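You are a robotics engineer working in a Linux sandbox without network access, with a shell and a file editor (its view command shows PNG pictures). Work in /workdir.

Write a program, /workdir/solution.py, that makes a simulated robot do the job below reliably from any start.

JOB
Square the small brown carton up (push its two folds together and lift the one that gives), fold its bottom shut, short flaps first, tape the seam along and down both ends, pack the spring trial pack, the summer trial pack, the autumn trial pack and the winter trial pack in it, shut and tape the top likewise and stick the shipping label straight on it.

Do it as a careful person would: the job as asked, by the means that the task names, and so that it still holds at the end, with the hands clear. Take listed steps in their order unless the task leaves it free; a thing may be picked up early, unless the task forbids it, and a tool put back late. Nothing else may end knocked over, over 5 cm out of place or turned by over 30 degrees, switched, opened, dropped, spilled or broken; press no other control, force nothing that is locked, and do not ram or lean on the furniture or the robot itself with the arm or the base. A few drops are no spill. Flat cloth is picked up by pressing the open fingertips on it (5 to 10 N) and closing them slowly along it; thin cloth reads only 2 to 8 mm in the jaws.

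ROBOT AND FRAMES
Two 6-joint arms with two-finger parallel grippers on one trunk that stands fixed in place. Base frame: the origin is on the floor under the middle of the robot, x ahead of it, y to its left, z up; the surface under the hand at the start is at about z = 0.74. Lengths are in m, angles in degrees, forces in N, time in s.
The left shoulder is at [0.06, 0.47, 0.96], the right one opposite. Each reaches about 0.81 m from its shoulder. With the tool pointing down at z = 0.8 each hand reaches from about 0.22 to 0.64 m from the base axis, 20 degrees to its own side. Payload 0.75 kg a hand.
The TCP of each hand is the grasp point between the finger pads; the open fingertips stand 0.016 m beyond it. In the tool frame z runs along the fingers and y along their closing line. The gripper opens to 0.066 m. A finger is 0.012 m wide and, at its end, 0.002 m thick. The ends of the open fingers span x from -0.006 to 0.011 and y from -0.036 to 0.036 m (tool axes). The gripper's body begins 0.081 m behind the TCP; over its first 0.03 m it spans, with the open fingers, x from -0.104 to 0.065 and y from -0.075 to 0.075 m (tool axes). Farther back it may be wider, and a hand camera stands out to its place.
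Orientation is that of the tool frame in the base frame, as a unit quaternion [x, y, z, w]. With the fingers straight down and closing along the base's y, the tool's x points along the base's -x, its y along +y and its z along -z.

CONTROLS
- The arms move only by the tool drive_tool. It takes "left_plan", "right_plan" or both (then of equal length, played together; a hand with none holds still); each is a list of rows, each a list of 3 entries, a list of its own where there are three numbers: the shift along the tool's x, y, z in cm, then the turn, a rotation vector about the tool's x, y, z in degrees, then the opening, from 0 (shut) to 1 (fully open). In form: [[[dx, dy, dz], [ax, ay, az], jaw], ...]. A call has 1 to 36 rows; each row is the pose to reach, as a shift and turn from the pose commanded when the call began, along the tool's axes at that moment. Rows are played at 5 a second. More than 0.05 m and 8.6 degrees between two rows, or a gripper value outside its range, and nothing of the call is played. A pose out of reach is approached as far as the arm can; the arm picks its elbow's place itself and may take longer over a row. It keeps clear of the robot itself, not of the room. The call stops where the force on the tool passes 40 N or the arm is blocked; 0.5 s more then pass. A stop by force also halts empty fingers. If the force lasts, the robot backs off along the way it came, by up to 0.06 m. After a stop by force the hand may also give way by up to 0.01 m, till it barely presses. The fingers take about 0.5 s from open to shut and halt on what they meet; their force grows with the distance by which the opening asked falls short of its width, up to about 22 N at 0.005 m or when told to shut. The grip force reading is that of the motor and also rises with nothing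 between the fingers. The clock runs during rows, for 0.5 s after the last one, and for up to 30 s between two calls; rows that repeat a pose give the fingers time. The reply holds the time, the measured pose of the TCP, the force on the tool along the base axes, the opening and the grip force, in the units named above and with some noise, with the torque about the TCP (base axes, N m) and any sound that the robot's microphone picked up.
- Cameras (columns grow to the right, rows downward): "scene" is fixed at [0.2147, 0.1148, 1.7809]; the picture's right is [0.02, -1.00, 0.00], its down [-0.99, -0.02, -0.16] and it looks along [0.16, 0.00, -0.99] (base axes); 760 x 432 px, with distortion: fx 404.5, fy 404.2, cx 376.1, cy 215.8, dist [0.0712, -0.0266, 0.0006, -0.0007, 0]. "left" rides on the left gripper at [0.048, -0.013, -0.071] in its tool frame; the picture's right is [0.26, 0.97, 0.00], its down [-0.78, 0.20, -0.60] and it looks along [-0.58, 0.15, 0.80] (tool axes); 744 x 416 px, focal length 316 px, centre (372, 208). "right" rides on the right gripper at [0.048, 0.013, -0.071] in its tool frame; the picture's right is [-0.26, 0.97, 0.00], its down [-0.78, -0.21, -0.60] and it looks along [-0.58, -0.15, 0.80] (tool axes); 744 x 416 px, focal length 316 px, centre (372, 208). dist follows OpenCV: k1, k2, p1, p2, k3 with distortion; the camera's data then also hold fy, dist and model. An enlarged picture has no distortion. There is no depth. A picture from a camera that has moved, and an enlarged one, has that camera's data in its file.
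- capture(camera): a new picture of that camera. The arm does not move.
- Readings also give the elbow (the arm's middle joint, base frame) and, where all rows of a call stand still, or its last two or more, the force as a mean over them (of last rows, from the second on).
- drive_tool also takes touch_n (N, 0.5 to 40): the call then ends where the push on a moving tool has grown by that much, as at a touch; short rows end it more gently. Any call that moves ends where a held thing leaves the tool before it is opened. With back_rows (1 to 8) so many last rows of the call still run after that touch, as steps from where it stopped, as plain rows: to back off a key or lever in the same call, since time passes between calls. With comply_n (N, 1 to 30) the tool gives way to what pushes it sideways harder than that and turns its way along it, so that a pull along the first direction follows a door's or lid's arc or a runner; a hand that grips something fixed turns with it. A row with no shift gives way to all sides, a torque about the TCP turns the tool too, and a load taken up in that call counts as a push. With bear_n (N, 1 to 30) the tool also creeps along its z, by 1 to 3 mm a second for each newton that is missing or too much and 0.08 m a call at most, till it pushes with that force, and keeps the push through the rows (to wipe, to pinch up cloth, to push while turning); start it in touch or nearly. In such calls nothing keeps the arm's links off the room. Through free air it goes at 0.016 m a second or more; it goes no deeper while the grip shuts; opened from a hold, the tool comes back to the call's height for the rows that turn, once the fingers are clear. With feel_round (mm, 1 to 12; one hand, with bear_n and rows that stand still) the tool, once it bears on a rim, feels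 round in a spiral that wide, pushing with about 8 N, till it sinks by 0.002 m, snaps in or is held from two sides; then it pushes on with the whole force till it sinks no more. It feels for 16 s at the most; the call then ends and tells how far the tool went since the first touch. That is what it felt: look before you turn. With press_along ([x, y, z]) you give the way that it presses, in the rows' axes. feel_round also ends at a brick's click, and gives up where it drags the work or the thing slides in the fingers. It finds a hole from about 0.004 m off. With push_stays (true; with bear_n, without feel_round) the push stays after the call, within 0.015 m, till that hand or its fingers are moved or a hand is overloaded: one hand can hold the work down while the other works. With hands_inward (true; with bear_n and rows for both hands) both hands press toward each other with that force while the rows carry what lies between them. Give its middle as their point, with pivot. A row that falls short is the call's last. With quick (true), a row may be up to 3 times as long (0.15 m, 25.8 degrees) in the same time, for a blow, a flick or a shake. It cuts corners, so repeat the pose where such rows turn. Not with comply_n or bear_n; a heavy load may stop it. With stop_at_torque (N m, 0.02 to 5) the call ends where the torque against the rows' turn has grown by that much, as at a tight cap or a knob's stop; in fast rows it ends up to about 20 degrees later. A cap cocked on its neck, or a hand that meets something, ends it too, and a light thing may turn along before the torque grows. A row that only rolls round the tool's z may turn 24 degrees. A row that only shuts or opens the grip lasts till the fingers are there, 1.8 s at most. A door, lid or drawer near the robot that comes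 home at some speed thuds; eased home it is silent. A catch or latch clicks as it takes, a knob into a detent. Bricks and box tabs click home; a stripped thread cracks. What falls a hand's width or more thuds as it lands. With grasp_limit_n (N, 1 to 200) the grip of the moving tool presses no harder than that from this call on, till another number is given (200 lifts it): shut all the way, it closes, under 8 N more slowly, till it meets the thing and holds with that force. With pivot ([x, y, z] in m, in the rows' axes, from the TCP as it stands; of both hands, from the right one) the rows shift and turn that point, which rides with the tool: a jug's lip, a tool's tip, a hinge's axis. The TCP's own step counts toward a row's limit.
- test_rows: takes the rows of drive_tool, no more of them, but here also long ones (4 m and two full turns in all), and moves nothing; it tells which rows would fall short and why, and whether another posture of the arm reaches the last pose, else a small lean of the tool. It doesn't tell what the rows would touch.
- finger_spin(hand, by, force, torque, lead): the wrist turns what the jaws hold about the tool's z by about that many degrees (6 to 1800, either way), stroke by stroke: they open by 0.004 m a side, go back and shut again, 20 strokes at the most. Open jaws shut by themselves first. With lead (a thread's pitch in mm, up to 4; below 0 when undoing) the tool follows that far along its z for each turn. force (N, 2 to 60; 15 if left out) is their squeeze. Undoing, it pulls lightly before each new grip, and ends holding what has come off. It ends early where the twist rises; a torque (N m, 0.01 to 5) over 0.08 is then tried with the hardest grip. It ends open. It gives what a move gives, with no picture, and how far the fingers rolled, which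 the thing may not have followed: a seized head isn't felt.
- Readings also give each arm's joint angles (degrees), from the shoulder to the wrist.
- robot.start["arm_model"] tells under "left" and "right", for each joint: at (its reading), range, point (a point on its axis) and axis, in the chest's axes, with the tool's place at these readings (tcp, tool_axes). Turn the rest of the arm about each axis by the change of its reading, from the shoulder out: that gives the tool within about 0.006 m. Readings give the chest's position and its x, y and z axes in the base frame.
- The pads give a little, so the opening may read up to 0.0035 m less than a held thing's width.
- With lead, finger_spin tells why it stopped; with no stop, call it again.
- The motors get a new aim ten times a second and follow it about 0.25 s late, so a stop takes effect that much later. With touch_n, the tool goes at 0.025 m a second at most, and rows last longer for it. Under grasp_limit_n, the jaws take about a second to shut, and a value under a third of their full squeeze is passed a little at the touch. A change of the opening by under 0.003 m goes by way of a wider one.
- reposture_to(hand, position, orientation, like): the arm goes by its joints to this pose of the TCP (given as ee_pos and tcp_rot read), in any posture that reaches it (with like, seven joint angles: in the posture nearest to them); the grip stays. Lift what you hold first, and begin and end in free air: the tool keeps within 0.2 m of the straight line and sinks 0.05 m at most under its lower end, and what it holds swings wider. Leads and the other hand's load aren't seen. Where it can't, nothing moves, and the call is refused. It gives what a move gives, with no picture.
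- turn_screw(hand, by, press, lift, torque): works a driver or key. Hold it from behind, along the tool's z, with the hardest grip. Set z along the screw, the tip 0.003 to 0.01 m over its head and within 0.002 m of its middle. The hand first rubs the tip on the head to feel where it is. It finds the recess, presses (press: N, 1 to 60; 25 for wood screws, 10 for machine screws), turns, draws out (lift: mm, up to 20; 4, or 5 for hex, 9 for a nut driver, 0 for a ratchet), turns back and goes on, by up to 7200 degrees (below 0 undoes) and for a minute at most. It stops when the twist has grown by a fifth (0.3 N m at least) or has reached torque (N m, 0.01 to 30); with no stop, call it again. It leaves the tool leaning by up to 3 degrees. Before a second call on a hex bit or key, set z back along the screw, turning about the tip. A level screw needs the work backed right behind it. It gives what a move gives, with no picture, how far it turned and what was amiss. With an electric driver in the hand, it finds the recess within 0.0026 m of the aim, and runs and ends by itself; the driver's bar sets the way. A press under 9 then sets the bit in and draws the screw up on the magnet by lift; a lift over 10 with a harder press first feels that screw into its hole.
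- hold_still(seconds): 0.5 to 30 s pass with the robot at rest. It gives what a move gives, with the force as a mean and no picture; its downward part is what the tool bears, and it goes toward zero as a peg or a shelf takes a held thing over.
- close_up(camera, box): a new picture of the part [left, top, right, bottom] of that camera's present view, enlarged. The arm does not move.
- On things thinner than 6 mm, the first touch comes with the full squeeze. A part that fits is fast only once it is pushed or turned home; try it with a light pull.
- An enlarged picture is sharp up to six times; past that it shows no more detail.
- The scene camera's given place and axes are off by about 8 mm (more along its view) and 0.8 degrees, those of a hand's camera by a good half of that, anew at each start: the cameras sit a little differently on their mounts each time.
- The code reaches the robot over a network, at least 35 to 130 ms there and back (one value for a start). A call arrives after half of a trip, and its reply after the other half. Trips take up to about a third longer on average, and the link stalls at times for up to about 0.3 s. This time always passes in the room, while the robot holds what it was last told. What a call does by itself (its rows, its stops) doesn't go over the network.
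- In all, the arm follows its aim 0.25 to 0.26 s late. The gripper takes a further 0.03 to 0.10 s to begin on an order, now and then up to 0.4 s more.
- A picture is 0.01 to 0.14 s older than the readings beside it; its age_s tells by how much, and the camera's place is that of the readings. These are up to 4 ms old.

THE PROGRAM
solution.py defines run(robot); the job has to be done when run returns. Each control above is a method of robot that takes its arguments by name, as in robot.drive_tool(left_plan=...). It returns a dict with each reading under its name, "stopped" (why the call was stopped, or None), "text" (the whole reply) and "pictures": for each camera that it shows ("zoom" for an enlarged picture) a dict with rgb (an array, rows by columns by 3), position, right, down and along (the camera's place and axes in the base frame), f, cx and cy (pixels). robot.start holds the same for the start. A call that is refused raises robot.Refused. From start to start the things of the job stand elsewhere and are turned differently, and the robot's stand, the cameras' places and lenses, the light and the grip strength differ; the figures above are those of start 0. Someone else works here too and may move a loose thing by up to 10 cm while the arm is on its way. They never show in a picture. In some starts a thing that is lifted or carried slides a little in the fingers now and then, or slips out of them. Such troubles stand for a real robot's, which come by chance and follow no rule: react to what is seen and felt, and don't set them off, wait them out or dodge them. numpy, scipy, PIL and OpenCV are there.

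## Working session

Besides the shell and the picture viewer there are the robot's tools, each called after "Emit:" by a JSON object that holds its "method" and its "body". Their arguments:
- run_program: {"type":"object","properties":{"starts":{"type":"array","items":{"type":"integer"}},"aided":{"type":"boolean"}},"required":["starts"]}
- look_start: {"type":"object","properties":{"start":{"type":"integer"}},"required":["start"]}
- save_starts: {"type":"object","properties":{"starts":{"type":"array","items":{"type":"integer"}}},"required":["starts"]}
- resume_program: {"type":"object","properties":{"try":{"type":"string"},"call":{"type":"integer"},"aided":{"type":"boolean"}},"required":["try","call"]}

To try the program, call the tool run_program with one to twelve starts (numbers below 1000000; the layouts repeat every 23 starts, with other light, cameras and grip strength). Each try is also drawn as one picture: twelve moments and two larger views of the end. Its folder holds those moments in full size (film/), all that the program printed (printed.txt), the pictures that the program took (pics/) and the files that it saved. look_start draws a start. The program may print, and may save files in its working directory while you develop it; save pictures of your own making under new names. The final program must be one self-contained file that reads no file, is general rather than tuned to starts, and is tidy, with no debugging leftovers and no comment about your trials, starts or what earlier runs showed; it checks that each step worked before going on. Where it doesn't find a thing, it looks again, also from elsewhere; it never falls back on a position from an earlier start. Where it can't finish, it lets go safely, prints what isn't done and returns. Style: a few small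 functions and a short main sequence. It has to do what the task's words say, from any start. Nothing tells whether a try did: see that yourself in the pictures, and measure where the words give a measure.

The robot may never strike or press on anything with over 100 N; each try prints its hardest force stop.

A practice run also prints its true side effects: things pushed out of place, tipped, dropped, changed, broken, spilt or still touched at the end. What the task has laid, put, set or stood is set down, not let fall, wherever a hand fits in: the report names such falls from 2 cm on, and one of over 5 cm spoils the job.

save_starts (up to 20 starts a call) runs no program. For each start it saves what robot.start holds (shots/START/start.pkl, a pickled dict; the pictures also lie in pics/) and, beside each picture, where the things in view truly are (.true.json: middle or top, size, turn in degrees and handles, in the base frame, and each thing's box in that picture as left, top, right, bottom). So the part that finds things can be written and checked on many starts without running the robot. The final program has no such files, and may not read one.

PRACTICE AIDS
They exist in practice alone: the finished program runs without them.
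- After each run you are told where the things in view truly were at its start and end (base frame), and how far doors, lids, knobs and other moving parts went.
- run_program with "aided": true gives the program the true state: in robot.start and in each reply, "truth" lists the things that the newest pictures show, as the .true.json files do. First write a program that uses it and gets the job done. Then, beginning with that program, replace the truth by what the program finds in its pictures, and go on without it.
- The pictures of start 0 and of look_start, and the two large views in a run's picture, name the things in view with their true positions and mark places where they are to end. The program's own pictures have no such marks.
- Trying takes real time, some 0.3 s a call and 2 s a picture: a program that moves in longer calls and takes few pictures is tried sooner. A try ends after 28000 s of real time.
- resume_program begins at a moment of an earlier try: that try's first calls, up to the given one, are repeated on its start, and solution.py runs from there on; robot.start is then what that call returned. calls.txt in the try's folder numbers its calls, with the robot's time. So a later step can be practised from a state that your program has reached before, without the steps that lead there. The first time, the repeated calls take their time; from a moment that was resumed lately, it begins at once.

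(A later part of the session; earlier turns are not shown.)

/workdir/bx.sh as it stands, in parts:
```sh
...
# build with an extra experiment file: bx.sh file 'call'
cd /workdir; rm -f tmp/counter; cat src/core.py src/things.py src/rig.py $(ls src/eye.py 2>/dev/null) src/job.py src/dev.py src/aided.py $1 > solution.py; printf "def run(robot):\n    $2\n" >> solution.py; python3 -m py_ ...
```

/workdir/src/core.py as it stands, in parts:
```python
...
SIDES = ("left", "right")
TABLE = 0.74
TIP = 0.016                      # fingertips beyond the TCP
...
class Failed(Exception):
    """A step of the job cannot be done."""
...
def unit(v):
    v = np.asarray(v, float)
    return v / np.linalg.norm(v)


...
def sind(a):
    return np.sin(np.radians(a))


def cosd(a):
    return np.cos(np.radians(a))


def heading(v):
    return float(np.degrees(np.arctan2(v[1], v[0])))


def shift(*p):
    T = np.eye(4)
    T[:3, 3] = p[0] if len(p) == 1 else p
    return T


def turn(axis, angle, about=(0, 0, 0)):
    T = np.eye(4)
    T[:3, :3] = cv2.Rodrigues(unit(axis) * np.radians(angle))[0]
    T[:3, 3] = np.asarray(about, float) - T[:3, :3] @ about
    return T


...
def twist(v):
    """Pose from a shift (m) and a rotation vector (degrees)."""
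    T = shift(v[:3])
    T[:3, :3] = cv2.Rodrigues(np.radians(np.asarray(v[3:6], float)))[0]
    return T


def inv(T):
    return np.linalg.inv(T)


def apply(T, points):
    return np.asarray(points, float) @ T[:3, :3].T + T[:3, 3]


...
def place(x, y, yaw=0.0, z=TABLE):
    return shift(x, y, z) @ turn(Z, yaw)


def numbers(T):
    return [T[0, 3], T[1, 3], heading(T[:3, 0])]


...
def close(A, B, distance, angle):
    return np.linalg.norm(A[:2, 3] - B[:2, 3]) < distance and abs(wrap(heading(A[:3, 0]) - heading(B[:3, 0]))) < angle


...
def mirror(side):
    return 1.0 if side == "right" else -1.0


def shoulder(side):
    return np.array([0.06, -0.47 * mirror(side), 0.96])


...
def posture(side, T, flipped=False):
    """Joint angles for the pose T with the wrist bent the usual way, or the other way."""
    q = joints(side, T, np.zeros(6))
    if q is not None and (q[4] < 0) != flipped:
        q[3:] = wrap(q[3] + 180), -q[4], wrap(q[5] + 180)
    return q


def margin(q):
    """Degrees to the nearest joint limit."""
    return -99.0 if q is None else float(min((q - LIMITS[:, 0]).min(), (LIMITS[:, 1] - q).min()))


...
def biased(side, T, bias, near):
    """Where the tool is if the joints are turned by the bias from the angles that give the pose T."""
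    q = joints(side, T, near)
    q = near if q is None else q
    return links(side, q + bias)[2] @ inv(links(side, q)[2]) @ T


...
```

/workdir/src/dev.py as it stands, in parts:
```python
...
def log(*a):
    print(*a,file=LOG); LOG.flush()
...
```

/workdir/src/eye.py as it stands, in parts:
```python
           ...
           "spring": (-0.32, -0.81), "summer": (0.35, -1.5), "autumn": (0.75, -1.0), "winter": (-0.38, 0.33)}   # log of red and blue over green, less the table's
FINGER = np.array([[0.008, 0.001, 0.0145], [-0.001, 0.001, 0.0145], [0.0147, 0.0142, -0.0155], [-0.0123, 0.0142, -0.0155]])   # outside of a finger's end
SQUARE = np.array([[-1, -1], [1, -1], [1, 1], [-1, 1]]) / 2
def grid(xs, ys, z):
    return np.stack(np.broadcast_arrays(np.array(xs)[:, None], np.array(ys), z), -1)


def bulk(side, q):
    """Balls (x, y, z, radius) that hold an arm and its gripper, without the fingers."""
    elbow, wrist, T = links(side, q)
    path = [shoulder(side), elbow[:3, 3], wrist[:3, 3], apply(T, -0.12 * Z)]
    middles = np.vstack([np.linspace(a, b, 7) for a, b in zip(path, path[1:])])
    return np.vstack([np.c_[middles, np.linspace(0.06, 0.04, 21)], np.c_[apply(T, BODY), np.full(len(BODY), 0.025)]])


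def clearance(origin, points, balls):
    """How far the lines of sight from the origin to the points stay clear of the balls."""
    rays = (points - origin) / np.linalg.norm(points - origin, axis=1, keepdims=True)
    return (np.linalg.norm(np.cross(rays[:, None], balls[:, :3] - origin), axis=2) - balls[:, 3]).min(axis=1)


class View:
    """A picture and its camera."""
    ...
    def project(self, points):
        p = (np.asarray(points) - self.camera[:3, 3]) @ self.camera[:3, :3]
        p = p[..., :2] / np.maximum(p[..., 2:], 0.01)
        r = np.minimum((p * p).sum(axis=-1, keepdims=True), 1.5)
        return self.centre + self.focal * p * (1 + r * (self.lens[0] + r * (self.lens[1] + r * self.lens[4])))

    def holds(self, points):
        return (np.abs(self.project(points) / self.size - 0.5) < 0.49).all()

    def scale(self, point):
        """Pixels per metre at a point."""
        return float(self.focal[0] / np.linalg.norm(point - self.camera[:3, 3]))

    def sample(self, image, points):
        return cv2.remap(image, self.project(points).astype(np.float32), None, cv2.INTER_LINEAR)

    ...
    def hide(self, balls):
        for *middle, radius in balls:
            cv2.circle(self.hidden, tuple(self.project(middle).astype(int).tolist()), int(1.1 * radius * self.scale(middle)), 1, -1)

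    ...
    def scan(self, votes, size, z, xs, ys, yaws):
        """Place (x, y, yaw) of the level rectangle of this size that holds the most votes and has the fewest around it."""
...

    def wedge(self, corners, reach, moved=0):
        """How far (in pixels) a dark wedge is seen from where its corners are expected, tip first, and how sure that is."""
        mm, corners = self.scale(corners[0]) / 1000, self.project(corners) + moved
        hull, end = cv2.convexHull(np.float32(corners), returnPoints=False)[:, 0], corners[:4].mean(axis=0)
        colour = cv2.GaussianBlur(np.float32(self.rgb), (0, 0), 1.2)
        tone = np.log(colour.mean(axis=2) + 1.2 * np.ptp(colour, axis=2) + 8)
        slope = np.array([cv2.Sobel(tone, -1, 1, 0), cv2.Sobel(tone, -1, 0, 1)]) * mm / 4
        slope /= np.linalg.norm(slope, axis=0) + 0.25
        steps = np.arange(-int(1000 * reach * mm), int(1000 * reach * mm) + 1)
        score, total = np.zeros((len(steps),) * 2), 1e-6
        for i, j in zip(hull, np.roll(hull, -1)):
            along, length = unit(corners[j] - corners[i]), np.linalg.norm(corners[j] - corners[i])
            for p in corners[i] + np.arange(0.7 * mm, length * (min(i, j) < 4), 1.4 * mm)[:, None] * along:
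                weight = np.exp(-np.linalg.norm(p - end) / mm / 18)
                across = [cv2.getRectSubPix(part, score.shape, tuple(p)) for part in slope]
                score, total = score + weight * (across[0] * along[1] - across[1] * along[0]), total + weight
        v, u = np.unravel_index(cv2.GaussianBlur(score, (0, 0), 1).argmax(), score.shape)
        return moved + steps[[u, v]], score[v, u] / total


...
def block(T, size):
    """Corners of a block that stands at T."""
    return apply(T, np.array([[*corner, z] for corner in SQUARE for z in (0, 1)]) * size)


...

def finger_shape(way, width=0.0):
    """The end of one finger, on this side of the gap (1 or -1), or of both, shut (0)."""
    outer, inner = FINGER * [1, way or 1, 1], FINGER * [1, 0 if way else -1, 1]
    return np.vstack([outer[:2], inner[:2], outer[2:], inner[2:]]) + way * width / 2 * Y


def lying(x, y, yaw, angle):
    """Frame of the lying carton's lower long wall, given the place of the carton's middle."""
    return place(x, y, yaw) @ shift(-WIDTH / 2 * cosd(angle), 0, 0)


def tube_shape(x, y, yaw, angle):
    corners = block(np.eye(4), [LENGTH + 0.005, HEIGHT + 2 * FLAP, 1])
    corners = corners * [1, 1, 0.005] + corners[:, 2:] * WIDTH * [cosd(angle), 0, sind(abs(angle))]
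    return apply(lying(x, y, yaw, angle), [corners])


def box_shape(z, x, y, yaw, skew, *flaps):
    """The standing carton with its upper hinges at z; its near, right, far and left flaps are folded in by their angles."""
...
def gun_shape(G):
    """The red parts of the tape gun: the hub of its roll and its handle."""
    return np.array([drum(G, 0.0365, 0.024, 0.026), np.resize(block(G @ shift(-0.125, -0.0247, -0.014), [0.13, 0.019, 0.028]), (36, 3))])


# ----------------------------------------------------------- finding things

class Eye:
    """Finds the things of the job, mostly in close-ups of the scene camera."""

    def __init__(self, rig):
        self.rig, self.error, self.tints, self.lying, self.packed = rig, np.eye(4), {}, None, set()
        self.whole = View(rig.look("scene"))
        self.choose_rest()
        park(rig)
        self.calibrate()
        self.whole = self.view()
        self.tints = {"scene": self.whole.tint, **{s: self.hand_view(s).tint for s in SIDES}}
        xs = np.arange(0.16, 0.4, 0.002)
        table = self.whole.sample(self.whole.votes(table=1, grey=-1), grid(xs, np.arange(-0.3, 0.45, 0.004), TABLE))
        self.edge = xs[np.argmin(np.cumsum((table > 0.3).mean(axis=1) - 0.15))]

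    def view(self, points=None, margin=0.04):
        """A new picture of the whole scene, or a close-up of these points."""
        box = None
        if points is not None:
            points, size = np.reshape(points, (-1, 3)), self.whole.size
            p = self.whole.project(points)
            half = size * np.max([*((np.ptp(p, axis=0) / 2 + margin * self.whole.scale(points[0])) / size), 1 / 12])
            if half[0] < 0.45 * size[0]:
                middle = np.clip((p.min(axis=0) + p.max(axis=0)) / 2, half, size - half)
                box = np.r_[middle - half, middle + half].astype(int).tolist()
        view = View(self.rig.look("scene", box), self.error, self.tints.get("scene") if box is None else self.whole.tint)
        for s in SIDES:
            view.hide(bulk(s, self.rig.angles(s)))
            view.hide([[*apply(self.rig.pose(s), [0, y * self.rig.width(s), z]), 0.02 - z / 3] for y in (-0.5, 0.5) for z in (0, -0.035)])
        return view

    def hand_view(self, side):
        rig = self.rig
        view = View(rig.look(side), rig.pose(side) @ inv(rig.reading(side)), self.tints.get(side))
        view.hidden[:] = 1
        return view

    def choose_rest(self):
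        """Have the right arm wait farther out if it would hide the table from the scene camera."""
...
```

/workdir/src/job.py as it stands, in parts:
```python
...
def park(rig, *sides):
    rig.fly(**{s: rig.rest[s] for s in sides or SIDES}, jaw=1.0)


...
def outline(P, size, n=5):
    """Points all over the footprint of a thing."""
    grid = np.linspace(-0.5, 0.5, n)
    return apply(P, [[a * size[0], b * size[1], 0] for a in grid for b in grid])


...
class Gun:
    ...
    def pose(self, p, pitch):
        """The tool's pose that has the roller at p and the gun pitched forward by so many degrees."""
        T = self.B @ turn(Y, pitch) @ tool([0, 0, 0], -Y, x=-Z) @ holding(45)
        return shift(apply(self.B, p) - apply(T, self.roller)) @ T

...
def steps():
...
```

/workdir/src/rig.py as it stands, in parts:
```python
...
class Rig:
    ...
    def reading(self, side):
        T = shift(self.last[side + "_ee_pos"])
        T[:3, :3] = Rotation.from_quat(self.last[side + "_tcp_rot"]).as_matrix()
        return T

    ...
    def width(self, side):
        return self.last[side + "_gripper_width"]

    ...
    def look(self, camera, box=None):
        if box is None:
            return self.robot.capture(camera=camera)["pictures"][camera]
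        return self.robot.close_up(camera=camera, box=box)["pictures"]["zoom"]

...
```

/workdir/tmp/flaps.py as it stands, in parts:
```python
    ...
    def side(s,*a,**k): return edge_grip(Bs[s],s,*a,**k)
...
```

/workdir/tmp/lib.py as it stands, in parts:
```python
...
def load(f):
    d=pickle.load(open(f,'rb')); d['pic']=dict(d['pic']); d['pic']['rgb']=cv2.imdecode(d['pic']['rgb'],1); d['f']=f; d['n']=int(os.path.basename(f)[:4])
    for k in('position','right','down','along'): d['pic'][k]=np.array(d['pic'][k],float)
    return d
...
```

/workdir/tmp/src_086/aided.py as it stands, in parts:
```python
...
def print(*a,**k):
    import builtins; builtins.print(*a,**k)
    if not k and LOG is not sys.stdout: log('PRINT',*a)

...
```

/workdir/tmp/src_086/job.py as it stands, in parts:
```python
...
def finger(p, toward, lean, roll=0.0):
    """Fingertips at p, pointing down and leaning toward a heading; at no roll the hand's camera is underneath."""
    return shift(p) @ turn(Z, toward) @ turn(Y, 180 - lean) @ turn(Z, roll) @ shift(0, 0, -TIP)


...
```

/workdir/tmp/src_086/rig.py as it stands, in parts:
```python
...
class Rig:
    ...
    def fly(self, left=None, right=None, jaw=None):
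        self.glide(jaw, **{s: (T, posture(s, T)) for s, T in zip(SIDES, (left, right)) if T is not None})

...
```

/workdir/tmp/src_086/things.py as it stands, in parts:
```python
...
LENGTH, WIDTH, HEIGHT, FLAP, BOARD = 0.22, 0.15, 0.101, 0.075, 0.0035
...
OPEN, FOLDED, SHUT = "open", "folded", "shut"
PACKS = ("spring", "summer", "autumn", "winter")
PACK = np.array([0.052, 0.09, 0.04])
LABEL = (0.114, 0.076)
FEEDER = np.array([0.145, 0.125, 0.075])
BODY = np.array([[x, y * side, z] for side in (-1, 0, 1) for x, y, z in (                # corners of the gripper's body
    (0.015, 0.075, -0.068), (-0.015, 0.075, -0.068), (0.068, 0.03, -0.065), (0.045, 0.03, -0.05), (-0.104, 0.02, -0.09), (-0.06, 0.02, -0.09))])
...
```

```bash
cd /workdir; python3 - <<'E'
s=open('src/eye.py').read()
i=s.index('# ----------------------------------------------------------- finding things')
new='''# ----------------------------------------------------------- finding things

class Eye:
    """Finds the things of the job, mostly in close-ups of the scene camera."""

    def __init__(self, rig):
        self.rig, self.error, self.tints, self.lying, self.packed = rig, np.eye(4), {}, None, set()
        self.whole = View(rig.look("scene"))

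    def view(self, points=None, margin=0.04):
        """A new picture of the whole scene, or a close-up of these points."""
        box = None
        if points is not None:
            points, size = np.reshape(points, (-1, 3)), self.whole.size
            p = self.whole.project(points)
            half = size * np.max([*((np.ptp(p, axis=0) / 2 + margin * self.whole.scale(points[0])) / size), 1 / 12])
            if half[0] < 0.45 * size[0]:
                middle = np.clip((p.min(axis=0) + p.max(axis=0)) / 2, half, size - half)
                box = np.r_[middle - half, middle + half].astype(int).tolist()
        view = View(self.rig.look("scene", box), self.error, self.tints.get("scene"))
        for s in SIDES:
            view.hide(bulk(s, self.rig.angles(s)))
            view.hide([[*apply(self.rig.pose(s), [0, y * self.rig.width(s), z]), 0.02 - z / 3] for y in (-0.5, 0.5) for z in (0, -0.035)])
        return view

    def hand_view(self, side):
        view = View(self.rig.look(side), self.rig.pose(side) @ inv(self.rig.reading(side)), self.tints.get(side))
        view.hidden[:] = 1
        return view

    def from_above(self, side, x, y):
        """A picture of a place on the table, taken by a hand."""
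        away = np.array([x, y, 0]) - shoulder(side) * [1, 1, 0]
        p = shoulder(side) + unit(away) * np.clip(np.linalg.norm(away) - 0.22, 0.2, 0.42) + 0.07 * Z
        self.rig.fly(**{side: finger(p, heading(away), 0)}, jaw=1.0)
        view = self.hand_view(side)
        park(self.rig, side)
        return view

    def search(self, what, find, side, *places):
        """Find a thing with the scene camera or, failing that, with a hand's camera from above these places."""
        found = find(self.view(), self.view)
        for x, y in places:
            if found is None:
                view = self.from_above(side, x, y)
                found = find(view, lambda *_: view)
        if found is None:
            raise Failed(what + " is not seen")
        return found

    # calibration

    def choose_rest(self):
        """Have the right arm wait farther out if it would hide the table from the scene camera."""
        work = np.vstack([grid(np.arange(0.27, 0.62, 0.04), np.arange(-0.5, 0.46, 0.04), 0.78).reshape(-1, 3),
                          grid(np.arange(0.24, 0.52, 0.02), np.arange(-0.22, 0.14, 0.02), 0.9).reshape(-1, 3)])
        rests = [self.rig.rest["right"]] + [finger([0.06 + 0.22 * cosd(a), -0.47 - 0.22 * sind(a), 1.0], -a, 30) for a in (25, 50, 75, 95)]
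        hidden = [np.mean(clearance(self.whole.camera[:3, 3], work, bulk("right", posture("right", T))) < 0) for T in rests]
        self.rig.rest["right"] = rests[np.argmin(hidden + 0.015 * np.arange(len(rests)))]

    def showings(self, side):
        """Varied poses in which the scene camera sees the shut fingertips from the side."""
        random, m, origin, poses = np.random.default_rng(0), mirror(side), self.whole.camera[:3, 3], []
        other = SIDES[int(m < 0)]
        for x, y, z, toward, lean, roll in random.uniform([0.28, -0.02, 0.89, -30, 15, -150], [0.52, 0.46, 0.97, 110, 80, 150], (500, 6)):
            T = finger([x, -m * y, z], m * toward, lean, m * roll)
            q, p = posture(side, T), self.whole.project(T[:3, 3])
            if (margin(q) > 12 and q[4] > 15 and apply(T, BODY)[:, 2].min() > 0.88 and (np.abs(p / self.whole.size - 0.5) < 0.42).all()
                    and np.linalg.norm(np.cross(unit(T[:3, 3] - origin), T[:3, 2])) > 0.6
                    and clearance(origin, T[None, :3, 3], np.vstack([bulk(side, q), bulk(other, self.rig.angles(other))])) > 0):
                poses.append((T, q))
        chosen = poses[:1]
        while len(chosen) < min(14, len(poses)):
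            chosen.append(max(poses, key=lambda a: min(np.linalg.norm((a[1] - q) * [2, 2, 2, 1, 1, 0.3]) for _, q in chosen)))
        return [T for T, _ in sorted(chosen[:8], key=lambda a: a[1][5]) + chosen[8:]]

    def sightings(self, side):
        """Show the fingertips in up to eight poses; returns for each the readings, the picture and the pixel of the tips."""
        rig, found = self.rig, []
        for T in self.showings(side):
            if len(found) < 8:
                rig.fly(**{side: T}, jaw=0.0)
                T = rig.reading(side)
                view = self.view(T[:3, 3], 0.07)
                moved, sure = view.wedge(apply(T, finger_shape()), 0.035)
                found += [(side, T, rig.angles(side), view, view.project(apply(T, TIP * Z)) + moved)] * int(sure > 0.62)
        park(rig, side)
        if len(found) < 3:
            raise Failed("the %s fingertips are not seen" % side)
        return found

    def calibrate(self):
        """Learn the errors of the scene camera's pose and of the joint readings from where the fingertips are seen."""
        def errors(x):
            x, origin = x * np.r_[[0.008] * 3, [0.6] * 3, [0.9, 0.3, 0.4, 1.5, 1.3, 0] * 2], shift(self.whole.camera[:3, 3])
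            return origin @ twist(x) @ inv(origin), dict(zip(SIDES, x[6:].reshape(2, 6)))

        def misses(x):
            error, bias = errors(x)
            return np.hstack([(view.project(apply(inv(error) @ biased(s, T, bias[s], q), TIP * Z)) - p) / view.scale(T[:3, 3]) / 0.0006
                              for s, T, q, view, p in seen] + [x])

        seen, x = self.sightings("left") + self.sightings("right"), np.zeros(18)
        for loss in ("soft_l1", "cauchy"):
            x = least_squares(misses, x, loss=loss, f_scale=2.0).x
        self.error, self.rig.bias = errors(x); log("  cal", len(seen), (0.6 * misses(x)[:-18]).std().round(2), np.abs(0.6 * misses(x)[:-18]).max().round(1))

    def survey(self):
        """Learn the table's colour and where its near edge is."""
        self.whole = self.view()
        self.tints["scene"], xs = self.whole.tint, np.arange(0.16, 0.4, 0.002)
        table = self.whole.sample(self.whole.votes(table=1, grey=-1), grid(xs, np.arange(-0.3, 0.45, 0.004), TABLE))
        self.edge = xs[np.argmin(np.cumsum((table > 0.3).mean(axis=1) - 0.15))]

    def trim_wrist(self, side):
        """Learn the error of the last joint's reading from how the lying carton is turned in the hand's picture."""
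        for _ in range(3):
            self.tube()
            view = self.from_above(side, *self.lying[:2])
            self.tints[side], votes = view.tint, view.votes(**BROWN)
            x = view.fit(votes, lambda *p: tube_shape(*p, self.lying[3]), self.lying[:3], [0.015, 0.015, 6], 12)[0]; log("  trim", side, x - self.lying[:3], view.match(votes, tube_shape(*x, self.lying[3])))
            if view.match(votes, tube_shape(*x, self.lying[3])) > 0.8 and close(place(*x), place(*self.lying[:3]), 0.045, 15):
                self.rig.bias[side][5] += mirror(side) * (x[2] - self.lying[2])
                return

    # packs

    def pack_votes(self, view, name):
        return view.votes(**{**dict.fromkeys(PACKS, -0.1), name: 1, "white": 0.1, "tape": 0.5 if name == "autumn" else 0, "grey": -0.4})

    def fit_pack(self, view, name, P, lies, spread):
        """The best of the ways in which a pack may lie near P (turn and size): how well it matches, its frame and its size."""
        votes, fits = self.pack_votes(view, name), []
        for by, size in lies:
            x, score = view.fit(votes, lambda *x: [block(place(*x), size)], numbers(P @ turn(Z, by)), [spread, spread, 1500 * spread], 12)
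            fits.append((score, view.match(votes, [block(place(*x), size)]), place(*x), size))
        return max(fits, key=lambda fit: fit[0])[1:]

    def spot_pack(self, view, name):
        x = view.scan(self.pack_votes(view, name), PACK[:2], TABLE + 0.025, (0.2, 0.72), (-0.25, 0.5), range(0, 180, 15))
        return self.fit_pack(view, name, place(*x), [(0, PACK), (90, PACK)], 0.008)

    def pack(self, name):
        """Where a pack is, and its size as it lies."""
        def find(view, closer):
            match, P, _ = self.spot_pack(view, name)
            if match > 0.35:
                view = closer(block(P, PACK))
                fit = self.fit_pack(view, name, P, [(0, PACK)], 0.005)
                if fit[0] < 0.9:
                    fit = self.fit_pack(view, name, P, [(by, PACK[order]) for by in (0, 90) for order in ([0, 1, 2], [2, 1, 0], [2, 0, 1])], 0.009)
                return fit[1:] if fit[0] > 0.65 else None

        return self.search("the %s pack" % name, find, "left", (0.4, 0.35), (0.45, 0.1), (0.6, 0.3))

    def pack_stays(self, name, P, size):
        """Whether the left hand's camera sees the pack where it was found."""
        match, Q, _ = self.fit_pack(self.hand_view("left"), name, P, [(0, size)], 0.008); log("  stays", round(match, 2), np.array(numbers(inv(P) @ Q)))
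        return match > 0.6 and close(P, Q, 0.018, 12)

    def obstacles(self, name):
        """Frames and sizes of the label feeder and of the packs on the table, but for this one."""
        view = self.view()
        found = [self.spot_pack(view, other) for other in PACKS if other != name and other not in self.packed]
        L = place(*self.spot_label(view)) @ shift(0.014, 0, 0)
        return [(P, size) for match, P, size in found if match > 0.35] + [(L, FEEDER)]

    def in_carton(self, name, B):
        """Whether the colour of a pack shows in the open carton."""
        def area(view):
            inside = view.sample(view.votes(**{name: 1}), apply(B, grid(np.arange(-0.1, 0.1, 0.002), np.arange(-0.07, 0.07, 0.002), -0.04))); log("  inside", name, (inside > 0.5).sum() * 0.002**2)
            return (inside > 0.5).sum() * 0.002**2

        return area(self.view(block(B, [LENGTH, WIDTH, 0]))) > 0.0015 or area(self.from_above("left", *(B[:2, 3] + [0.1, -0.12]))) > 0.001

    # carton

    def find_tube(self):
        """Search the table for the lying carton, which may have been moved, turned or opened since it was last seen."""
        view = self.view()
        votes, last = view.votes(**BROWN), self.lying
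        yaws = np.arange(-180, 0, 8) if last is None else last[2] + np.arange(-80, 81, 8)
        starts = [[*view.scan(votes, (0.37, 0.25), TABLE + 0.02, (0.25, 0.6), (-0.35, 0.2), yaws), 2]]
        starts += [] if last is None else [[*last[:3], angle] for angle in (25, 75)]
        x = max((view.fit(votes, tube_shape, x, [0.025, 0.025, 8, 3 + x[3] / 6], 12) for x in starts), key=lambda fit: fit[1])[0]
        if last is None:                        # the print tells the long wall from the short one
            ink = [view.sample(view.light, apply(lying(*x), grid(np.arange(u, u + 0.1, 0.002), np.arange(-0.03, 0.03, 0.002), 0.01))).std() for u in (0.1, -0.05)]
            x[2] += 180 * (ink[1] > ink[0])
        return x

    def tube(self, changed=False):
        """The lying carton: the frame of its lower long wall and the angle of its short walls."""
        for afresh in (changed or self.lying is None, True, True):
            x = self.find_tube() if afresh else self.lying
            view = self.view(tube_shape(*x))
            votes = view.votes(**BROWN)
            x, _ = view.fit(votes, tube_shape, x, [0.012, 0.012, 4, 8]); self.match = view.match(votes, tube_shape(*x))
            if view.match(votes, tube_shape(*x)) > 0.85:
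                self.lying = x
                return lying(*x), abs(x[3])
        raise Failed("the lying carton is not seen clearly")

    def box(self, B, state):
        """The frame of the carton that stands near B, and the angles of its two long flaps, near and far."""
        def shape(*x):
            return box_shape(B[2, 3], *x)

        flaps, spread = {OPEN: ([0, 0, -10, 0], [8, 8, 15, 8]), FOLDED: ([38, 86, 38, 86], [10, 1, 10, 1]), SHUT: ([88, 90, 88, 90], [2, 1, 2, 1])}[state]
        for reach in (0.02, 0.06):
            view = self.view(shape(*numbers(B), 0, *flaps), 3 * reach)
            votes = view.votes(**BROWN)
            x = view.fit(votes, lambda *p: shape(*p, 0, *flaps), numbers(B), [reach, reach, 6 + 200 * reach], 10)[0]
            x, _ = view.fit(votes, shape, [*x, 0, *flaps], [0.005, 0.005, 3, 8 if state == OPEN else 2, *spread], 18); self.match = view.match(votes, shape(*x)); self.x = x
            if view.match(votes, shape(*x)) > (0.8 if reach < 0.05 else 0.6):
                return place(*x[:3], B[2, 3]), [self.flap_angle(view, B[2, 3], x[:4], k, x[4 + k]) for k in (0, 2)]
        raise Failed("the carton does not stand as it should")

    def flap_angle(self, view, z, x, k, outline):
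        """A flap's angle, told by the dark line of its free edge or else by the carton's outline."""
        size = 2 * int(0.0035 * view.scale(np.array([*x[:2], z]))) + 1
        lines = cv2.morphologyEx(np.log(view.light + 6), cv2.MORPH_BLACKHAT, np.ones((size, size), np.uint8))
        angles = np.arange(-36, 95, 1.5)
        edges = np.array([np.linspace(*box_shape(z, *x, a, a, a, a)[4 + k, 2:], 42)[1:-1] for a in angles])
        seen = 1.0 - view.sample(view.hidden, edges)
        dark = (view.sample(cv2.GaussianBlur(np.minimum(lines, 0.6), (0, 0), size / 6), edges) * seen).sum(axis=1) / (seen.sum(axis=1) + 5)
        return angles[dark.argmax()] - 2 if dark.max() > 0.1 else outline

    def tape_on_top(self, B):
        """For points along the seam, whether tape is seen there."""
        view = self.view(block(B, [LENGTH, WIDTH, 0]))
        strip = view.sample(view.votes(**TAPE), apply(B, grid(np.arange(-0.1, 0.101, 0.005), np.arange(-0.012, 0.013, 0.003), BOARD)))
        return (strip > 0).mean(axis=1) > 0.5

    # tape gun and label

    def fit_gun(self, view, G, turns=(0,)):
        votes = view.votes(red=1)
        fits = [view.fit(votes, lambda *x: gun_shape(place(*x, G[2, 3])), numbers(G @ turn(Z, by)), [0.01, 0.01, 10], 12) for by in turns]
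        G = place(*max(fits, key=lambda fit: fit[1])[0], G[2, 3])
        return view.match(votes, gun_shape(G)), G

    def gun(self):
        """The frame of the lying tape gun, in the middle of its roll; x points to its nose."""
        def find(view, closer):
            x, y, _ = view.scan(view.votes(red=1), (0.06, 0.06), TABLE + 0.055, (0.3, 0.75), (-0.65, -0.2), [0])
            _, G = self.fit_gun(view, place(x, y, 10, TABLE + 0.029), (-30, 0, 30))
            if view.holds(gun_shape(G)):
                match, G = self.fit_gun(closer(gun_shape(G), 0.02), G); self.match = match
                return G if match > 0.7 else None

        return self.search("the tape gun", find, "right", (0.5, -0.47), (0.5, -0.25), (0.65, -0.5))

    def gun_stays(self, G):
        """Whether the right hand's camera sees the tape gun where it was found."""
        match, H = self.fit_gun(self.hand_view("right"), G); log("  stays", round(match, 2), np.array(numbers(inv(G) @ H)))
        return match > 0.6 and close(G, H, 0.02, 10)

    def spot_label(self, view):
        return view.scan(view.votes(white=1, grey=-0.2), LABEL, TABLE + FEEDER[2], (0.45, 0.75), (0.05, 0.45), range(-45, 46, 9))

    def fit_label(self, view, L, spread):
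        def shape(*x):
            return [block(place(*x, L[2, 3]), [*LABEL, 0])]

        votes = view.votes(white=1, grey=-0.4)
        x, _ = view.fit(votes, shape, numbers(L), [spread, spread, 5], 12); self.match = view.match(votes, shape(*x))
        return place(*x, L[2, 3]) if view.match(votes, shape(*x)) > 0.5 else None

    def label(self):
        """The label's frame on its feeder; x points away from its free end."""
        def find(view, closer):
            L = place(*self.spot_label(view), TABLE + FEEDER[2])
            return self.fit_label(closer(block(L, [*LABEL, 0])), L, 0.006)

        return self.search("the label", find, "left", (0.6, 0.25), (0.55, 0.4))
'''
s=s[:i]+new
s=s.replace('''def finger_shape(way, width=0.0):
    """The end of one finger, on this side of the gap (1 or -1), or of both, shut (0)."""
    outer, inner = FINGER * [1, way or 1, 1], FINGER * [1, 0 if way else -1, 1]
    return np.vstack([outer[:2], inner[:2], outer[2:], inner[2:]]) + way * width / 2 * Y


''','')
s=s.replace('''FINGER = np.array([[0.008, 0.001, 0.0145], [-0.001, 0.001, 0.0145], [0.0147, 0.0142, -0.0155], [-0.0123, 0.0142, -0.0155]])   # outside of a finger's end''',
'''BROWN, TAPE = {"carton": 1, "tape": 0.2}, {"tape": 1, "autumn": 1, "carton": -0.5}
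FINGERS = np.array([[x, way * y, z] for xs, y, z in (((0.008, -0.001), 0.001, 0.0145), ((0.0147, -0.0123), 0.0142, -0.0155))
                    for way in (1, -1) for x in xs])                  # corners of the shut fingers' ends''')
s=s.replace('finger_shape()','FINGERS')
s=s.replace('def wedge(self, corners, reach, moved=0):','def wedge(self, corners, reach):').replace('self.project(corners) + moved','self.project(corners)').replace('return moved + steps[[u, v]]','return steps[[u, v]]')
open('src/eye.py','w').write(s)
E
grep -n "eye\.\(flat\|tube\|box\|pack\|gun\|label\|roll\|taped\|edge\)" src/job.py | cut -c1-170
```

```text
11:    return place(max(x, eye.edge + room), y, yaw)
145:    return [eye.pack(n) for n in PACKS if n != name and not eye.packed(n)] + [(lifted(eye.label(), -FEEDER[2]) @ shift(0.014, 0, 0), FEEDER)]
153:    P, size = eye.pack(name)
160:        P, before = eye.pack_by_hand(name, P, size), P
181:        return min(gap(P, size + [0.035, 0, 0], points), x.min() - eye.edge, 0.485 - y.max(), y.min() - 0.185)
192:    (P, size), others = eye.pack(name), obstacles(eye, name)
213:    if eye.box(UPRIGHT, OPEN)[1]["far"] < -12:
215:    B = approach(rig, lambda B: eye.box(B, OPEN)[0], eye.box(UPRIGHT, OPEN)[0], lambda s, B: at(s, B, 0, 0.14)[0])
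221:    if eye.box(B, OPEN)[1]["far"] > -12:
228:    if eye.packed(name):
231:    B = eye.box(UPRIGHT, OPEN)[0]
248:    if not eye.packed(name):
259:        C = eye.flat()
269:        C = approach(rig, eye.flat, C, lambda s, C: at(s, C, 0, 0.1), 0.0)
333:    C = approach(rig, eye.flat, drag_flat(rig, eye), lambda s, C: beside(s, C, 0.024, 0.1)[0], 0.0)
378:    C, off = approach(rig, lambda C: eye.tube(C)[0], C, lambda s, C: beside(s, C, 0.1)[0]), np.eye(4)
407:    if eye.tube()[1] < 9:
409:    C, angle = eye.tube()
412:    if eye.tube(C)[1] < 65:
419:        C, angle = eye.tube(C)
423:        lean = np.interp(eye.edge, [0.27, 0.315], [55, 68])
449:        lean, swing, roll = (42, np.interp(eye.edge, [0.26, 0.32], [15, 26]), 180) if side == "right" else (30, 0, 0)
453:    B = eye.box(B, state)[0]
458:        B = approach(rig, lambda B: eye.box(B, state)[0], B, lambda s, B: pinch(s, B, -0.04, 0.11))
465:        B = eye.box(aim, state)[0]
479:    B = approach(rig, lambda B: eye.box(B, SHUT)[0], B, lambda s, B: pinch(s, lifted(B, 0.044), 0, -0.045), 0.0)
512:    B = approach(rig, lambda B: eye.box(B, OPEN)[0], B, lambda s, B: push(s, B, 0, 0.09, 0.035)[0])
542:    far = eye.box(B, OPEN)[1]["far"]
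545:    flaps = eye.box(B, FOLDED)[1]
579:        G = eye.gun()
583:            G, before = eye.gun_by_hand(G), G
639:    B = approach(rig, lambda B: eye.box(B, FOLDED)[0], B, lambda s, B: press(s, B, 0.05, 0.11)[0], 0.0)
648:    B, flaps = eye.box(B, SHUT)
658:    gun.learn(1, eye.roll(B))
707:    if not eye.taped(B):
718:    L = eye.label()
721:        L, before = eye.label(L), L
732:    B = eye.box(UPRIGHT, SHUT)[0]
```

```bash
cd /workdir; echo B; sed -n '/== 5 /,$p' runs/086_start4/log.txt | cut -c1-200 | head -20; echo C; sed -n '/== 6 /,/== 7/p' runs/086_start8/log.txt | cut -c1-200 | head -30;  echo D; sed -n '/== 4 /,$p' runs/086_start10/log.txt | cut -c1-200 | head -70
```

```text
B
== 5 standing it on end
  tube [ 0.411 -0.065] -86 81
  tube [ 0.411 -0.065] -86 81
  #160 drive_tool:  | right hand out of reach, approached as far as the arm can: row 1 (row 1: the arm can't take that pose from this posture; short by 0.0 m and 3.0 degrees)
PRINT stand on end: a pose is out of reach
  tube [ 0.262 -0.013] -88 89
  tube [ 0.262 -0.013] -88 89
  #170 drive_tool:  | left hand out of reach, approached as far as the arm can: row 5 (row 5: the arm would meet the robot's body; short by 0.007 m and 0.0 degrees) / right hand out of reach, approach
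PRINT stand on end: a pose is out of reach
  tube [ 0.262 -0.013] -88 89
  tube [ 0.262 -0.013] -88 89
  #180 drive_tool:  | left hand out of reach, approached as far as the arm can: row 5 (row 5: the arm would meet the robot's body; short by 0.011 m and 0.0 degrees) / right hand out of reach, approach
PRINT stand on end: a pose is out of reach
GAVE UP standing it on end a pose is out of reach
C
== 6 folding the bottom
  box #159 open [ 0.345 -0.003  0.917] -87 {'l': -1, 'r': -1, 'n': 0, 'f': 0} wall 86 tilt 90
  box #161 open [ 0.345 -0.003  0.917] -87 {'l': -1, 'r': -1, 'n': 0, 'f': 0} wall 86 tilt 90
    short #164 [ 0.35  -0.003] -88 [106, 91, -2, 0] [-3  3  9] [1 0 6] 
  #166 drive_tool: stopped in row 12 (right hand): the held thing left the tool; the commanded pose is now th | 
    tucked #168 [ 0.356 -0.003] -88 [104, 90, 39, 0] [ 1 -1 14] [-3 -1 19] 
PRINT fold flaps: the far long flap is not between the fingers
  box #176 open [ 0.356 -0.037  0.917] -76 {'l': 88, 'r': 71, 'n': 16, 'f': -1} wall 87 tilt 90
  box #178 open [ 0.356 -0.037  0.917] -76 {'l': 88, 'r': 71, 'n': 16, 'f': -1} wall 87 tilt 90
    short #181 [ 0.354 -0.039] -74 [105, 97, 15, -1] [-2  5  8] [2 0 4] 
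    tucked #184 [ 0.361 -0.036] -74 [104, 88, 39, -1] [ 2 -1 10] [-8 -7 18] 
PRINT fold flaps: the far long flap is not between the fingers
  box #192 open [ 0.369 -0.065  0.917] -66 {'l': 88, 'r': 72, 'n': 16, 'f': 0} wall 88 tilt 90
  box #194 open [ 0.369 -0.065  0.917] -66 {'l': 88, 'r': 72, 'n': 16, 'f': 0} wall 88 tilt 90
  box #201 open [0.353 0.009 0.917] -85 {'l': 88, 'r': 72, 'n': 16, 'f': 0} wall 87 tilt 90
  box #203 open [0.353 0.009 0.917] -85 {'l': 88, 'r': 72, 'n': 16, 'f': 0} wall 87 tilt 90
    short #206 [0.35  0.007] -83 [106, 97, 16, 0] [-4  6  9] [ 0 -1  4] 
    tucked #209 [0.361 0.004] -86 [104, 91, 40, 0] [ 2 -2 13] [-7 -7 20] 
PRINT fold flaps: the far long flap is not between the fingers
GAVE UP folding the bottom the far long flap is not between the fingers
D
== 4 squaring the carton up
  tube [ 0.309 -0.091] -56 2
  tube [ 0.309 -0.091] -56 2
  tube [ 0.309 -0.091] -56 2
  tube [ 0.381 -0.066] -87 2
  tube [ 0.381 -0.066] -87 2
  tube [ 0.39  -0.064] -90 2
  tube [ 0.39  -0.064] -90 2
{'left': np.float64(0.00040938010987068285), 'right': np.float64(0.002295464935137659)}
   in 0.028 [ 0.1  1.5 -3.3] [0.3 0.3 1.1] 0.425
   in 0.022 [-0.9 -0.3 -3.3] [0.1 0.8 1.9] 0.4123
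   in 0.016 [-0.7  0.3 -3.1] [-0.5  0.1  0.5] 0.4004
   in 0.010 [-1.  -0.2 -3.2] [-0.6 -0.1  0.7] 0.3887
   in 0.005 [-0.9  0.4 -3.2] [-0.5  0.7  2. ] 0.3791
   in 0.000 [-1.2 -0.2 -5.1] [-1.   0.2  3.2] 0.3741
   in -0.005 [-1.   0.  -8.8] [-1.1 -0.3  6.7] 0.3737
h 0.002844046301926584 [-0.0178 -0.0104  0.0027] [-0.0024  0.0025  0.0009]
    0 2 [ 0.39  -0.056] -89 [ 6 17  7] [  1 -18   4]
span 0.37319636483279944 0.005650189895559432
    21 17 [ 0.383 -0.063] -88 [-4 23  7] [  1 -17  -1]
    22 19 [ 0.376 -0.068] -86 [ 0 12 13] [  2 -11   1]
      force 7
    32 27 [ 0.376 -0.069] -86 [-7 18 11] [  2 -10   0]
      force 5.6
    44 35 [ 0.379 -0.07 ] -87 [-10  24  16] [ 3 -8  3]
      force 4.6
    56 42 [ 0.381 -0.072] -87 [-9 24 16] [ -4 -17   9]
      force 4.1
    68 51 [ 0.384 -0.072] -86 [-10  20  17] [ -6 -18  16]
      force -3.0
    80 61 [ 0.388 -0.071] -84 [-10  15  18] [-11 -19  25]
      force -10.6
  tube [ 0.387 -0.073] -85 18
  tube [ 0.387 -0.073] -85 18
  #134 drive_tool: stopped in row 4 (right hand): the force on the tool passed its limit at 40 N (the reading | 
PRINT square up: stopped in row 4 (right hand): the force on the tool passed its limit at 40 N (the readings are from after the stop); the commanded pose is now the measured one
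  tube [ 0.387 -0.073] -85 18
  tube [ 0.387 -0.073] -85 18
  tube [ 0.387 -0.073] -85 18
    56 57 [ 0.389 -0.056] -83 [-1  4 13] [ -6 -14  14]
    65 67 [ 0.392 -0.056] -82 [-2  5 15] [ -5 -16  12]
    77 79 [ 0.393 -0.056] -81 [-2  3 13] [ -2 -12  13]
    89 94 [ 0.394 -0.057] -81 [-3  5 11] [ -7 -14  15]
    90 95 [ 0.395 -0.057] -81 [-4  8 11] [ -9 -20  22]
    91 102 [ 0.396 -0.057] -81 [ 4 -2 -2] [ 1 -2 10]
    104 112 [ 0.394 -0.057] -81 [ 3 -2 -2] [-2 -1  7]
    sunk 0.010814794242867354
    116 129 [ 0.391 -0.064] -80 [ 2 -1 -2] [-4 -2  4]
    sunk 0.03321343823927925
    124 135 [ 0.392 -0.062] -80 [ 3 -2 -4] [-5 -8 14]
    sunk 0.044849813439286845
  tube [ 0.394 -0.08 ] -80 85
CK s5 call 172 t 265.5
== 5 standing it on end
  tube [ 0.394 -0.08 ] -80 85
  tube [ 0.394 -0.08 ] -80 85
CK s6 call 184 t 286.6
== 6 folding the bottom
  box #185 open [0.346 0.004 0.917] -90 {'l': -2, 'r': -1, 'n': 1, 'f': 0} wall 89 tilt 90
  box #187 open [0.346 0.004 0.917] -90 {'l': -2, 'r': -1, 'n': 1, 'f': 0} wall 89 tilt 90
    short #190 [0.353 0.016] -90 [87, 112, -2, -2] [0 1 5] [2 3 6] 
    tucked #193 [0.339 0.015] -86 [103, 107, 37, -1] [-1  1  2] [-4 -2 30] 
  #198 drive_tool: stopped in row 1 (right hand): the force on the tool passed its limit at 49 N (the reading | 
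PRINT fold flaps: stopped in row 1 (right hand): the force on the tool passed its limit at 49 N (the readings are from after the stop); the commanded pose is now the measured one
  box #203 open [ 0.303 -0.033  0.917] -84 {'l': 81, 'r': 80, 'n': 17, 'f': 14} wall 90 tilt 90
  box #205 open [ 0.303 -0.033  0.917] -84 {'l': 81, 'r': 80, 'n': 17, 'f': 14} wall 90 tilt 90
  box #212 open [0.342 0.011 0.917] -87 {'l': 80, 'r': 80, 'n': 16, 'f': 14} wall 90 tilt 90
  box #214 open [0.342 0.011 0.917] -87 {'l': 80, 'r': 80, 'n': 16, 'f': 14} wall 90 tilt 90
    short #217 [0.341 0.015] -87 [95, 109, 16, 14] [-1  1  4] [0 1 4] 
    tucked #220 [0.336 0.01 ] -89 [103, 93, 38, 12] [0 0 6] [-6 -4 29] 
```

```bash
cd /workdir; grep -h "out of reach" runs/0[5-8]*/log.txt | cut -c1-330 | sort | uniq | head -20; python3 - <<'E'
import pickle,numpy as np
for n in (159,160,161):
    d=pickle.load(open('/workdir/runs/086_start4/ck/%d.pkl'%n,'rb'))[0]; print(n,d['last']['text'][:1200]); print(d['aim']['right'][:3,3])
E
sed -n 158,163p runs/086_start4/calls.txt | cut -c1-300
```

```text
  #100 drive_tool:  | right hand out of reach, approached as far as the arm can: row 1 (row 1: the arm is stretched; short by 0.007 m and 0.0 degrees)
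  #101 drive_tool:  | right hand out of reach, approached as far as the arm can: row 1 (row 1: the arm is stretched; short by 0.004 m and 0.0 degrees)
  #111 drive_tool:  | left hand out of reach, approached as far as the arm can: row 3 (row 3: the arm would meet the robot's body; short by 0.01 m and 0.0 degrees)
  #121 drive_tool: stopped in row 4 (right hand): the force on the tool passed its limit at 44 N (the reading | left hand out of reach, approached as far as the arm can: row 3 (row 3: the arm would meet the robot's body; short by 0.006 m and 0.0 degrees)
  #125 drive_tool:  | left hand out of reach, approached as far as the arm can: row 3 (row 3: the arm would meet the robot's body; short by 0.013 m and 0.0 degrees)
  #127 drive_tool:  | right hand out of reach, approached as far as the arm can: row 1 (row 1: the arm would meet the robot's body; short by 0.006 m and 0.0 degrees)
  #135 drive_tool:  | right hand out of reach, approached as far as the arm can: row 2 (row 2: the arm would meet the robot's body; short by 0.004 m and 0.0 degrees)
  #147 drive_tool:  | left hand out of reach, approached as far as the arm can: row 19 (row 19: the arm would meet the robot's body; short by 0.034 m and 4.0 degrees)
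  #150 drive_tool:  | left hand out of reach, approached as far as the arm can: row 3 (row 3: joint 2 at its end (1 is at the shoulder); short by 0.006 m and 0.0 degrees)
  #154 drive_tool:  | left hand out of reach, approached as far as the arm can: row 34 (row 34: the arm would meet the robot's body; short by 0.008 m and 3.0 degrees)
  #160 drive_tool:  | right hand out of reach, approached as far as the arm can: row 1 (row 1: the arm can't take that pose from this posture; short by 0.0 m and 3.0 degrees)
  #168 drive_tool:  | left hand out of reach, approached as far as the arm can: row 4 (row 4: the arm would meet the robot's body; short by 0.011 m and 0.0 degrees) / right hand out of reach, approached as far as the arm can: row 4 (row 4: the arm would meet the robot's body; short by 0.016 m and 0.0 degrees)
  #170 drive_tool:  | left hand out of reach, approached as far as the arm can: row 5 (row 5: the arm would meet the robot's body; short by 0.007 m and 0.0 degrees) / right hand out of reach, approached as far as the arm can: row 5 (row 5: the arm would meet the robot's body; short by 0.012 m and 0.0 degrees)
  #177 drive_tool:  | left hand out of reach, approached as far as the arm can: row 4 (row 4: the arm would meet the robot's body; short by 0.013 m and 0.0 degrees) / right hand out of reach, approached as far as the arm can: row 4 (row 4: the arm would meet the robot's body; short by 0.019 m and 0.0 degrees)
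  #180 drive_tool:  | left hand out of reach, approached as far as the arm can: row 5 (row 5: the arm would meet the robot's body; short by 0.011 m and 0.0 degrees) / right hand out of reach, approached as far as the arm can: row 5 (row 5: the arm would meet the robot's body; short by 0.011 m and 0.0 degrees)
  #221 drive_tool:  | right hand out of reach, approached as far as the arm can: row 3 (row 3: the arm would meet the robot's body; short by 0.013 m and 0.0 degrees)
  #236 drive_tool:  | right hand out of reach, approached as far as the arm can: row 9 (row 9: the arm would meet the robot's body; short by 0.006 m and 6.0 degrees)
  #280 drive_tool:  | right hand out of reach, approached as far as the arm can: row 14 (row 14: the arm is stretched; short by 0.004 m and 0.0 degrees)
  #282 drive_tool:  | right hand out of reach, approached as far as the arm can: row 1 (row 1: the arm is stretched; short by 0.005 m and 2.0 degrees) / heard: thud
  #283 drive_tool:  | right hand out of reach, approached as far as the arm can: row 5 (row 5: the arm is stretched; short by 0.009 m and 0.0 degrees)
159 clock: 244.7
left_ee_pos: [0.3674, 0.1075, 0.9793]
left_tcp_rot: [0.012, 0.953, -0.098, -0.287]
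left_ft_force: [1.1, 3.1, 1.6]
left_moment: [0.3, 0.0, -0.05]
left_gripper_width: 0.0027
left_finger_force: 26.7
left_joint angles: [38.1, 37.7, 0.0, 55.8, 29.9, 105.8, 39.9]
left_elbow: [0.2431, 0.3271, 1.1586]
right_ee_pos: [0.3722, -0.1311, 0.9801]
right_tcp_rot: [-0.014, 0.95, 0.094, -0.299]
right_ft_force: [2.5, -3.4, 2.3]
right_moment: [-0.41, 0.3, -0.01]
right_gripper_width: 0.0032
right_finger_force: 26.4
right_joint angles: [35.5, 36.1, 0.0, 59.0, 29.5, 107.0, 37.1]
right_elbow: [0.2438, -0.3388, 1.1652]
left joints allow a turn about the tool's z of: [210.0, -130.0]
right joints allow a turn about the tool's z of: [140.0, -210.0]
chest position: [-0.0, 0.0, 0.96]
chest axes: [[1.0, 0.0, 0.0], [0.0, 1.0, 0.0], [0.0, 0.0, 1.0]]
[ 0.36614086 -0.12528586  0.97632003]
160 clock: 246.4
left_ee_pos: [0.361, 0.1014, 0.9773]
left_tcp_rot: [0.028, 0.951, -0.1, -0.29]
left_ft_force: [-2.9, 3.0, 0.0]
left_mean force: [-1.47, 2.23, 1.34]
left_moment: [0.02, -0.01, -0.01]
left_gripper_width: 0.066
left_finger_force: 0.1
left_joint angles: [39.0, 38.0, 0.0, 55.9, 30.3, 105.6, 38.8]
left_elbow: [0.2407, 0.3228, 1.1578]
right_ee_pos: [0.3727, -0.1324, 0.9797]
right_tcp_rot: [-0.011, 0.95, 0.093, -0.299]
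right_ft_force: [-0.4, -0.4, -0.6]
right_mean force: [-0.37, -0.92, -0.14]
right_moment: [-0.08, -0.02, 0.01]
right_gripper_width: 0.0657
right_finger_force: 0.1
right_joint angles: [35.5, 36.1, 0.0, 59.0, 29.4, 107.0, 37.3]
right_elbow: [0.2438, -0.3388, 1.1652]
right hand out of reach, approached as far as the arm can: row 1 (row 1: the arm can't take that pose from this posture; short by 0.0 m and 3.0 degrees)
left joints allow a turn about the tool's z of: [210.0, -130.0]
right joints allow a turn about the tool's z of: [130.0, -210.0]
chest position: [-0.0, 0.0, 0.96]
chest axes: [[1.0, 0.0, 0.0], [0.0, 1.0, 0.0], [0.0, 0.0, 1.0]]
[ 0.3727 -0.1324  0.9797]
161 clock: 247.2
left_ee_pos: [0.3611, 0.1014, 0.9773]
left_tcp_rot: [0.028, 0.951, -0.1, -0.29]
left_ft_force: [-3.3, 3.0, 0.4]
left_mean force: [-2.9, 2.31, 0.25]
left_moment: [0.05, 0.01, -0.02]
left_gripper_width: 0.066
left_finger_force: 0.2
left_joint angles: [39.0, 38.0, 0.0, 55.9, 30.3, 105.6, 38.8]
left_elbow: [0.2407, 0.3228, 1.1578]
right_ee_pos: [0.3727, -0.1323, 0.9797]
right_tcp_rot: [-0.011, 0.95, 0.093, -0.299]
right_ft_force: [-0.4, -0.6, 0.2]
right_mean force: [-0.08, -0.24, 0.38]
right_moment: [-0.09, -0.01, 0.02]
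right_gripper_width: 0.0657
right_finger_force: 0.0
right_joint angles: [35.5, 36.1, 0.0, 59.0, 29.4, 107.0, 37.3]
right_elbow: [0.2438, -0.3388, 1.1652]
left joints allow a turn about the tool's z of: [210.0, -130.0]
right joints allow a turn about the tool's z of: [130.0, -210.0]
chest position: [-0.0, 0.0, 0.96]
chest axes: [[1.0, 0.0, 0.0], [0.0, 1.0, 0.0], [0.0, 0.0, 1.0]]
[ 0.3727 -0.1324  0.9797]
158 243.3 s drive_tool
159 244.7 s drive_tool
160 246.4 s drive_tool
161 247.2 s drive_tool
162 248.8 s drive_tool
163 249.9 s drive_tool
```

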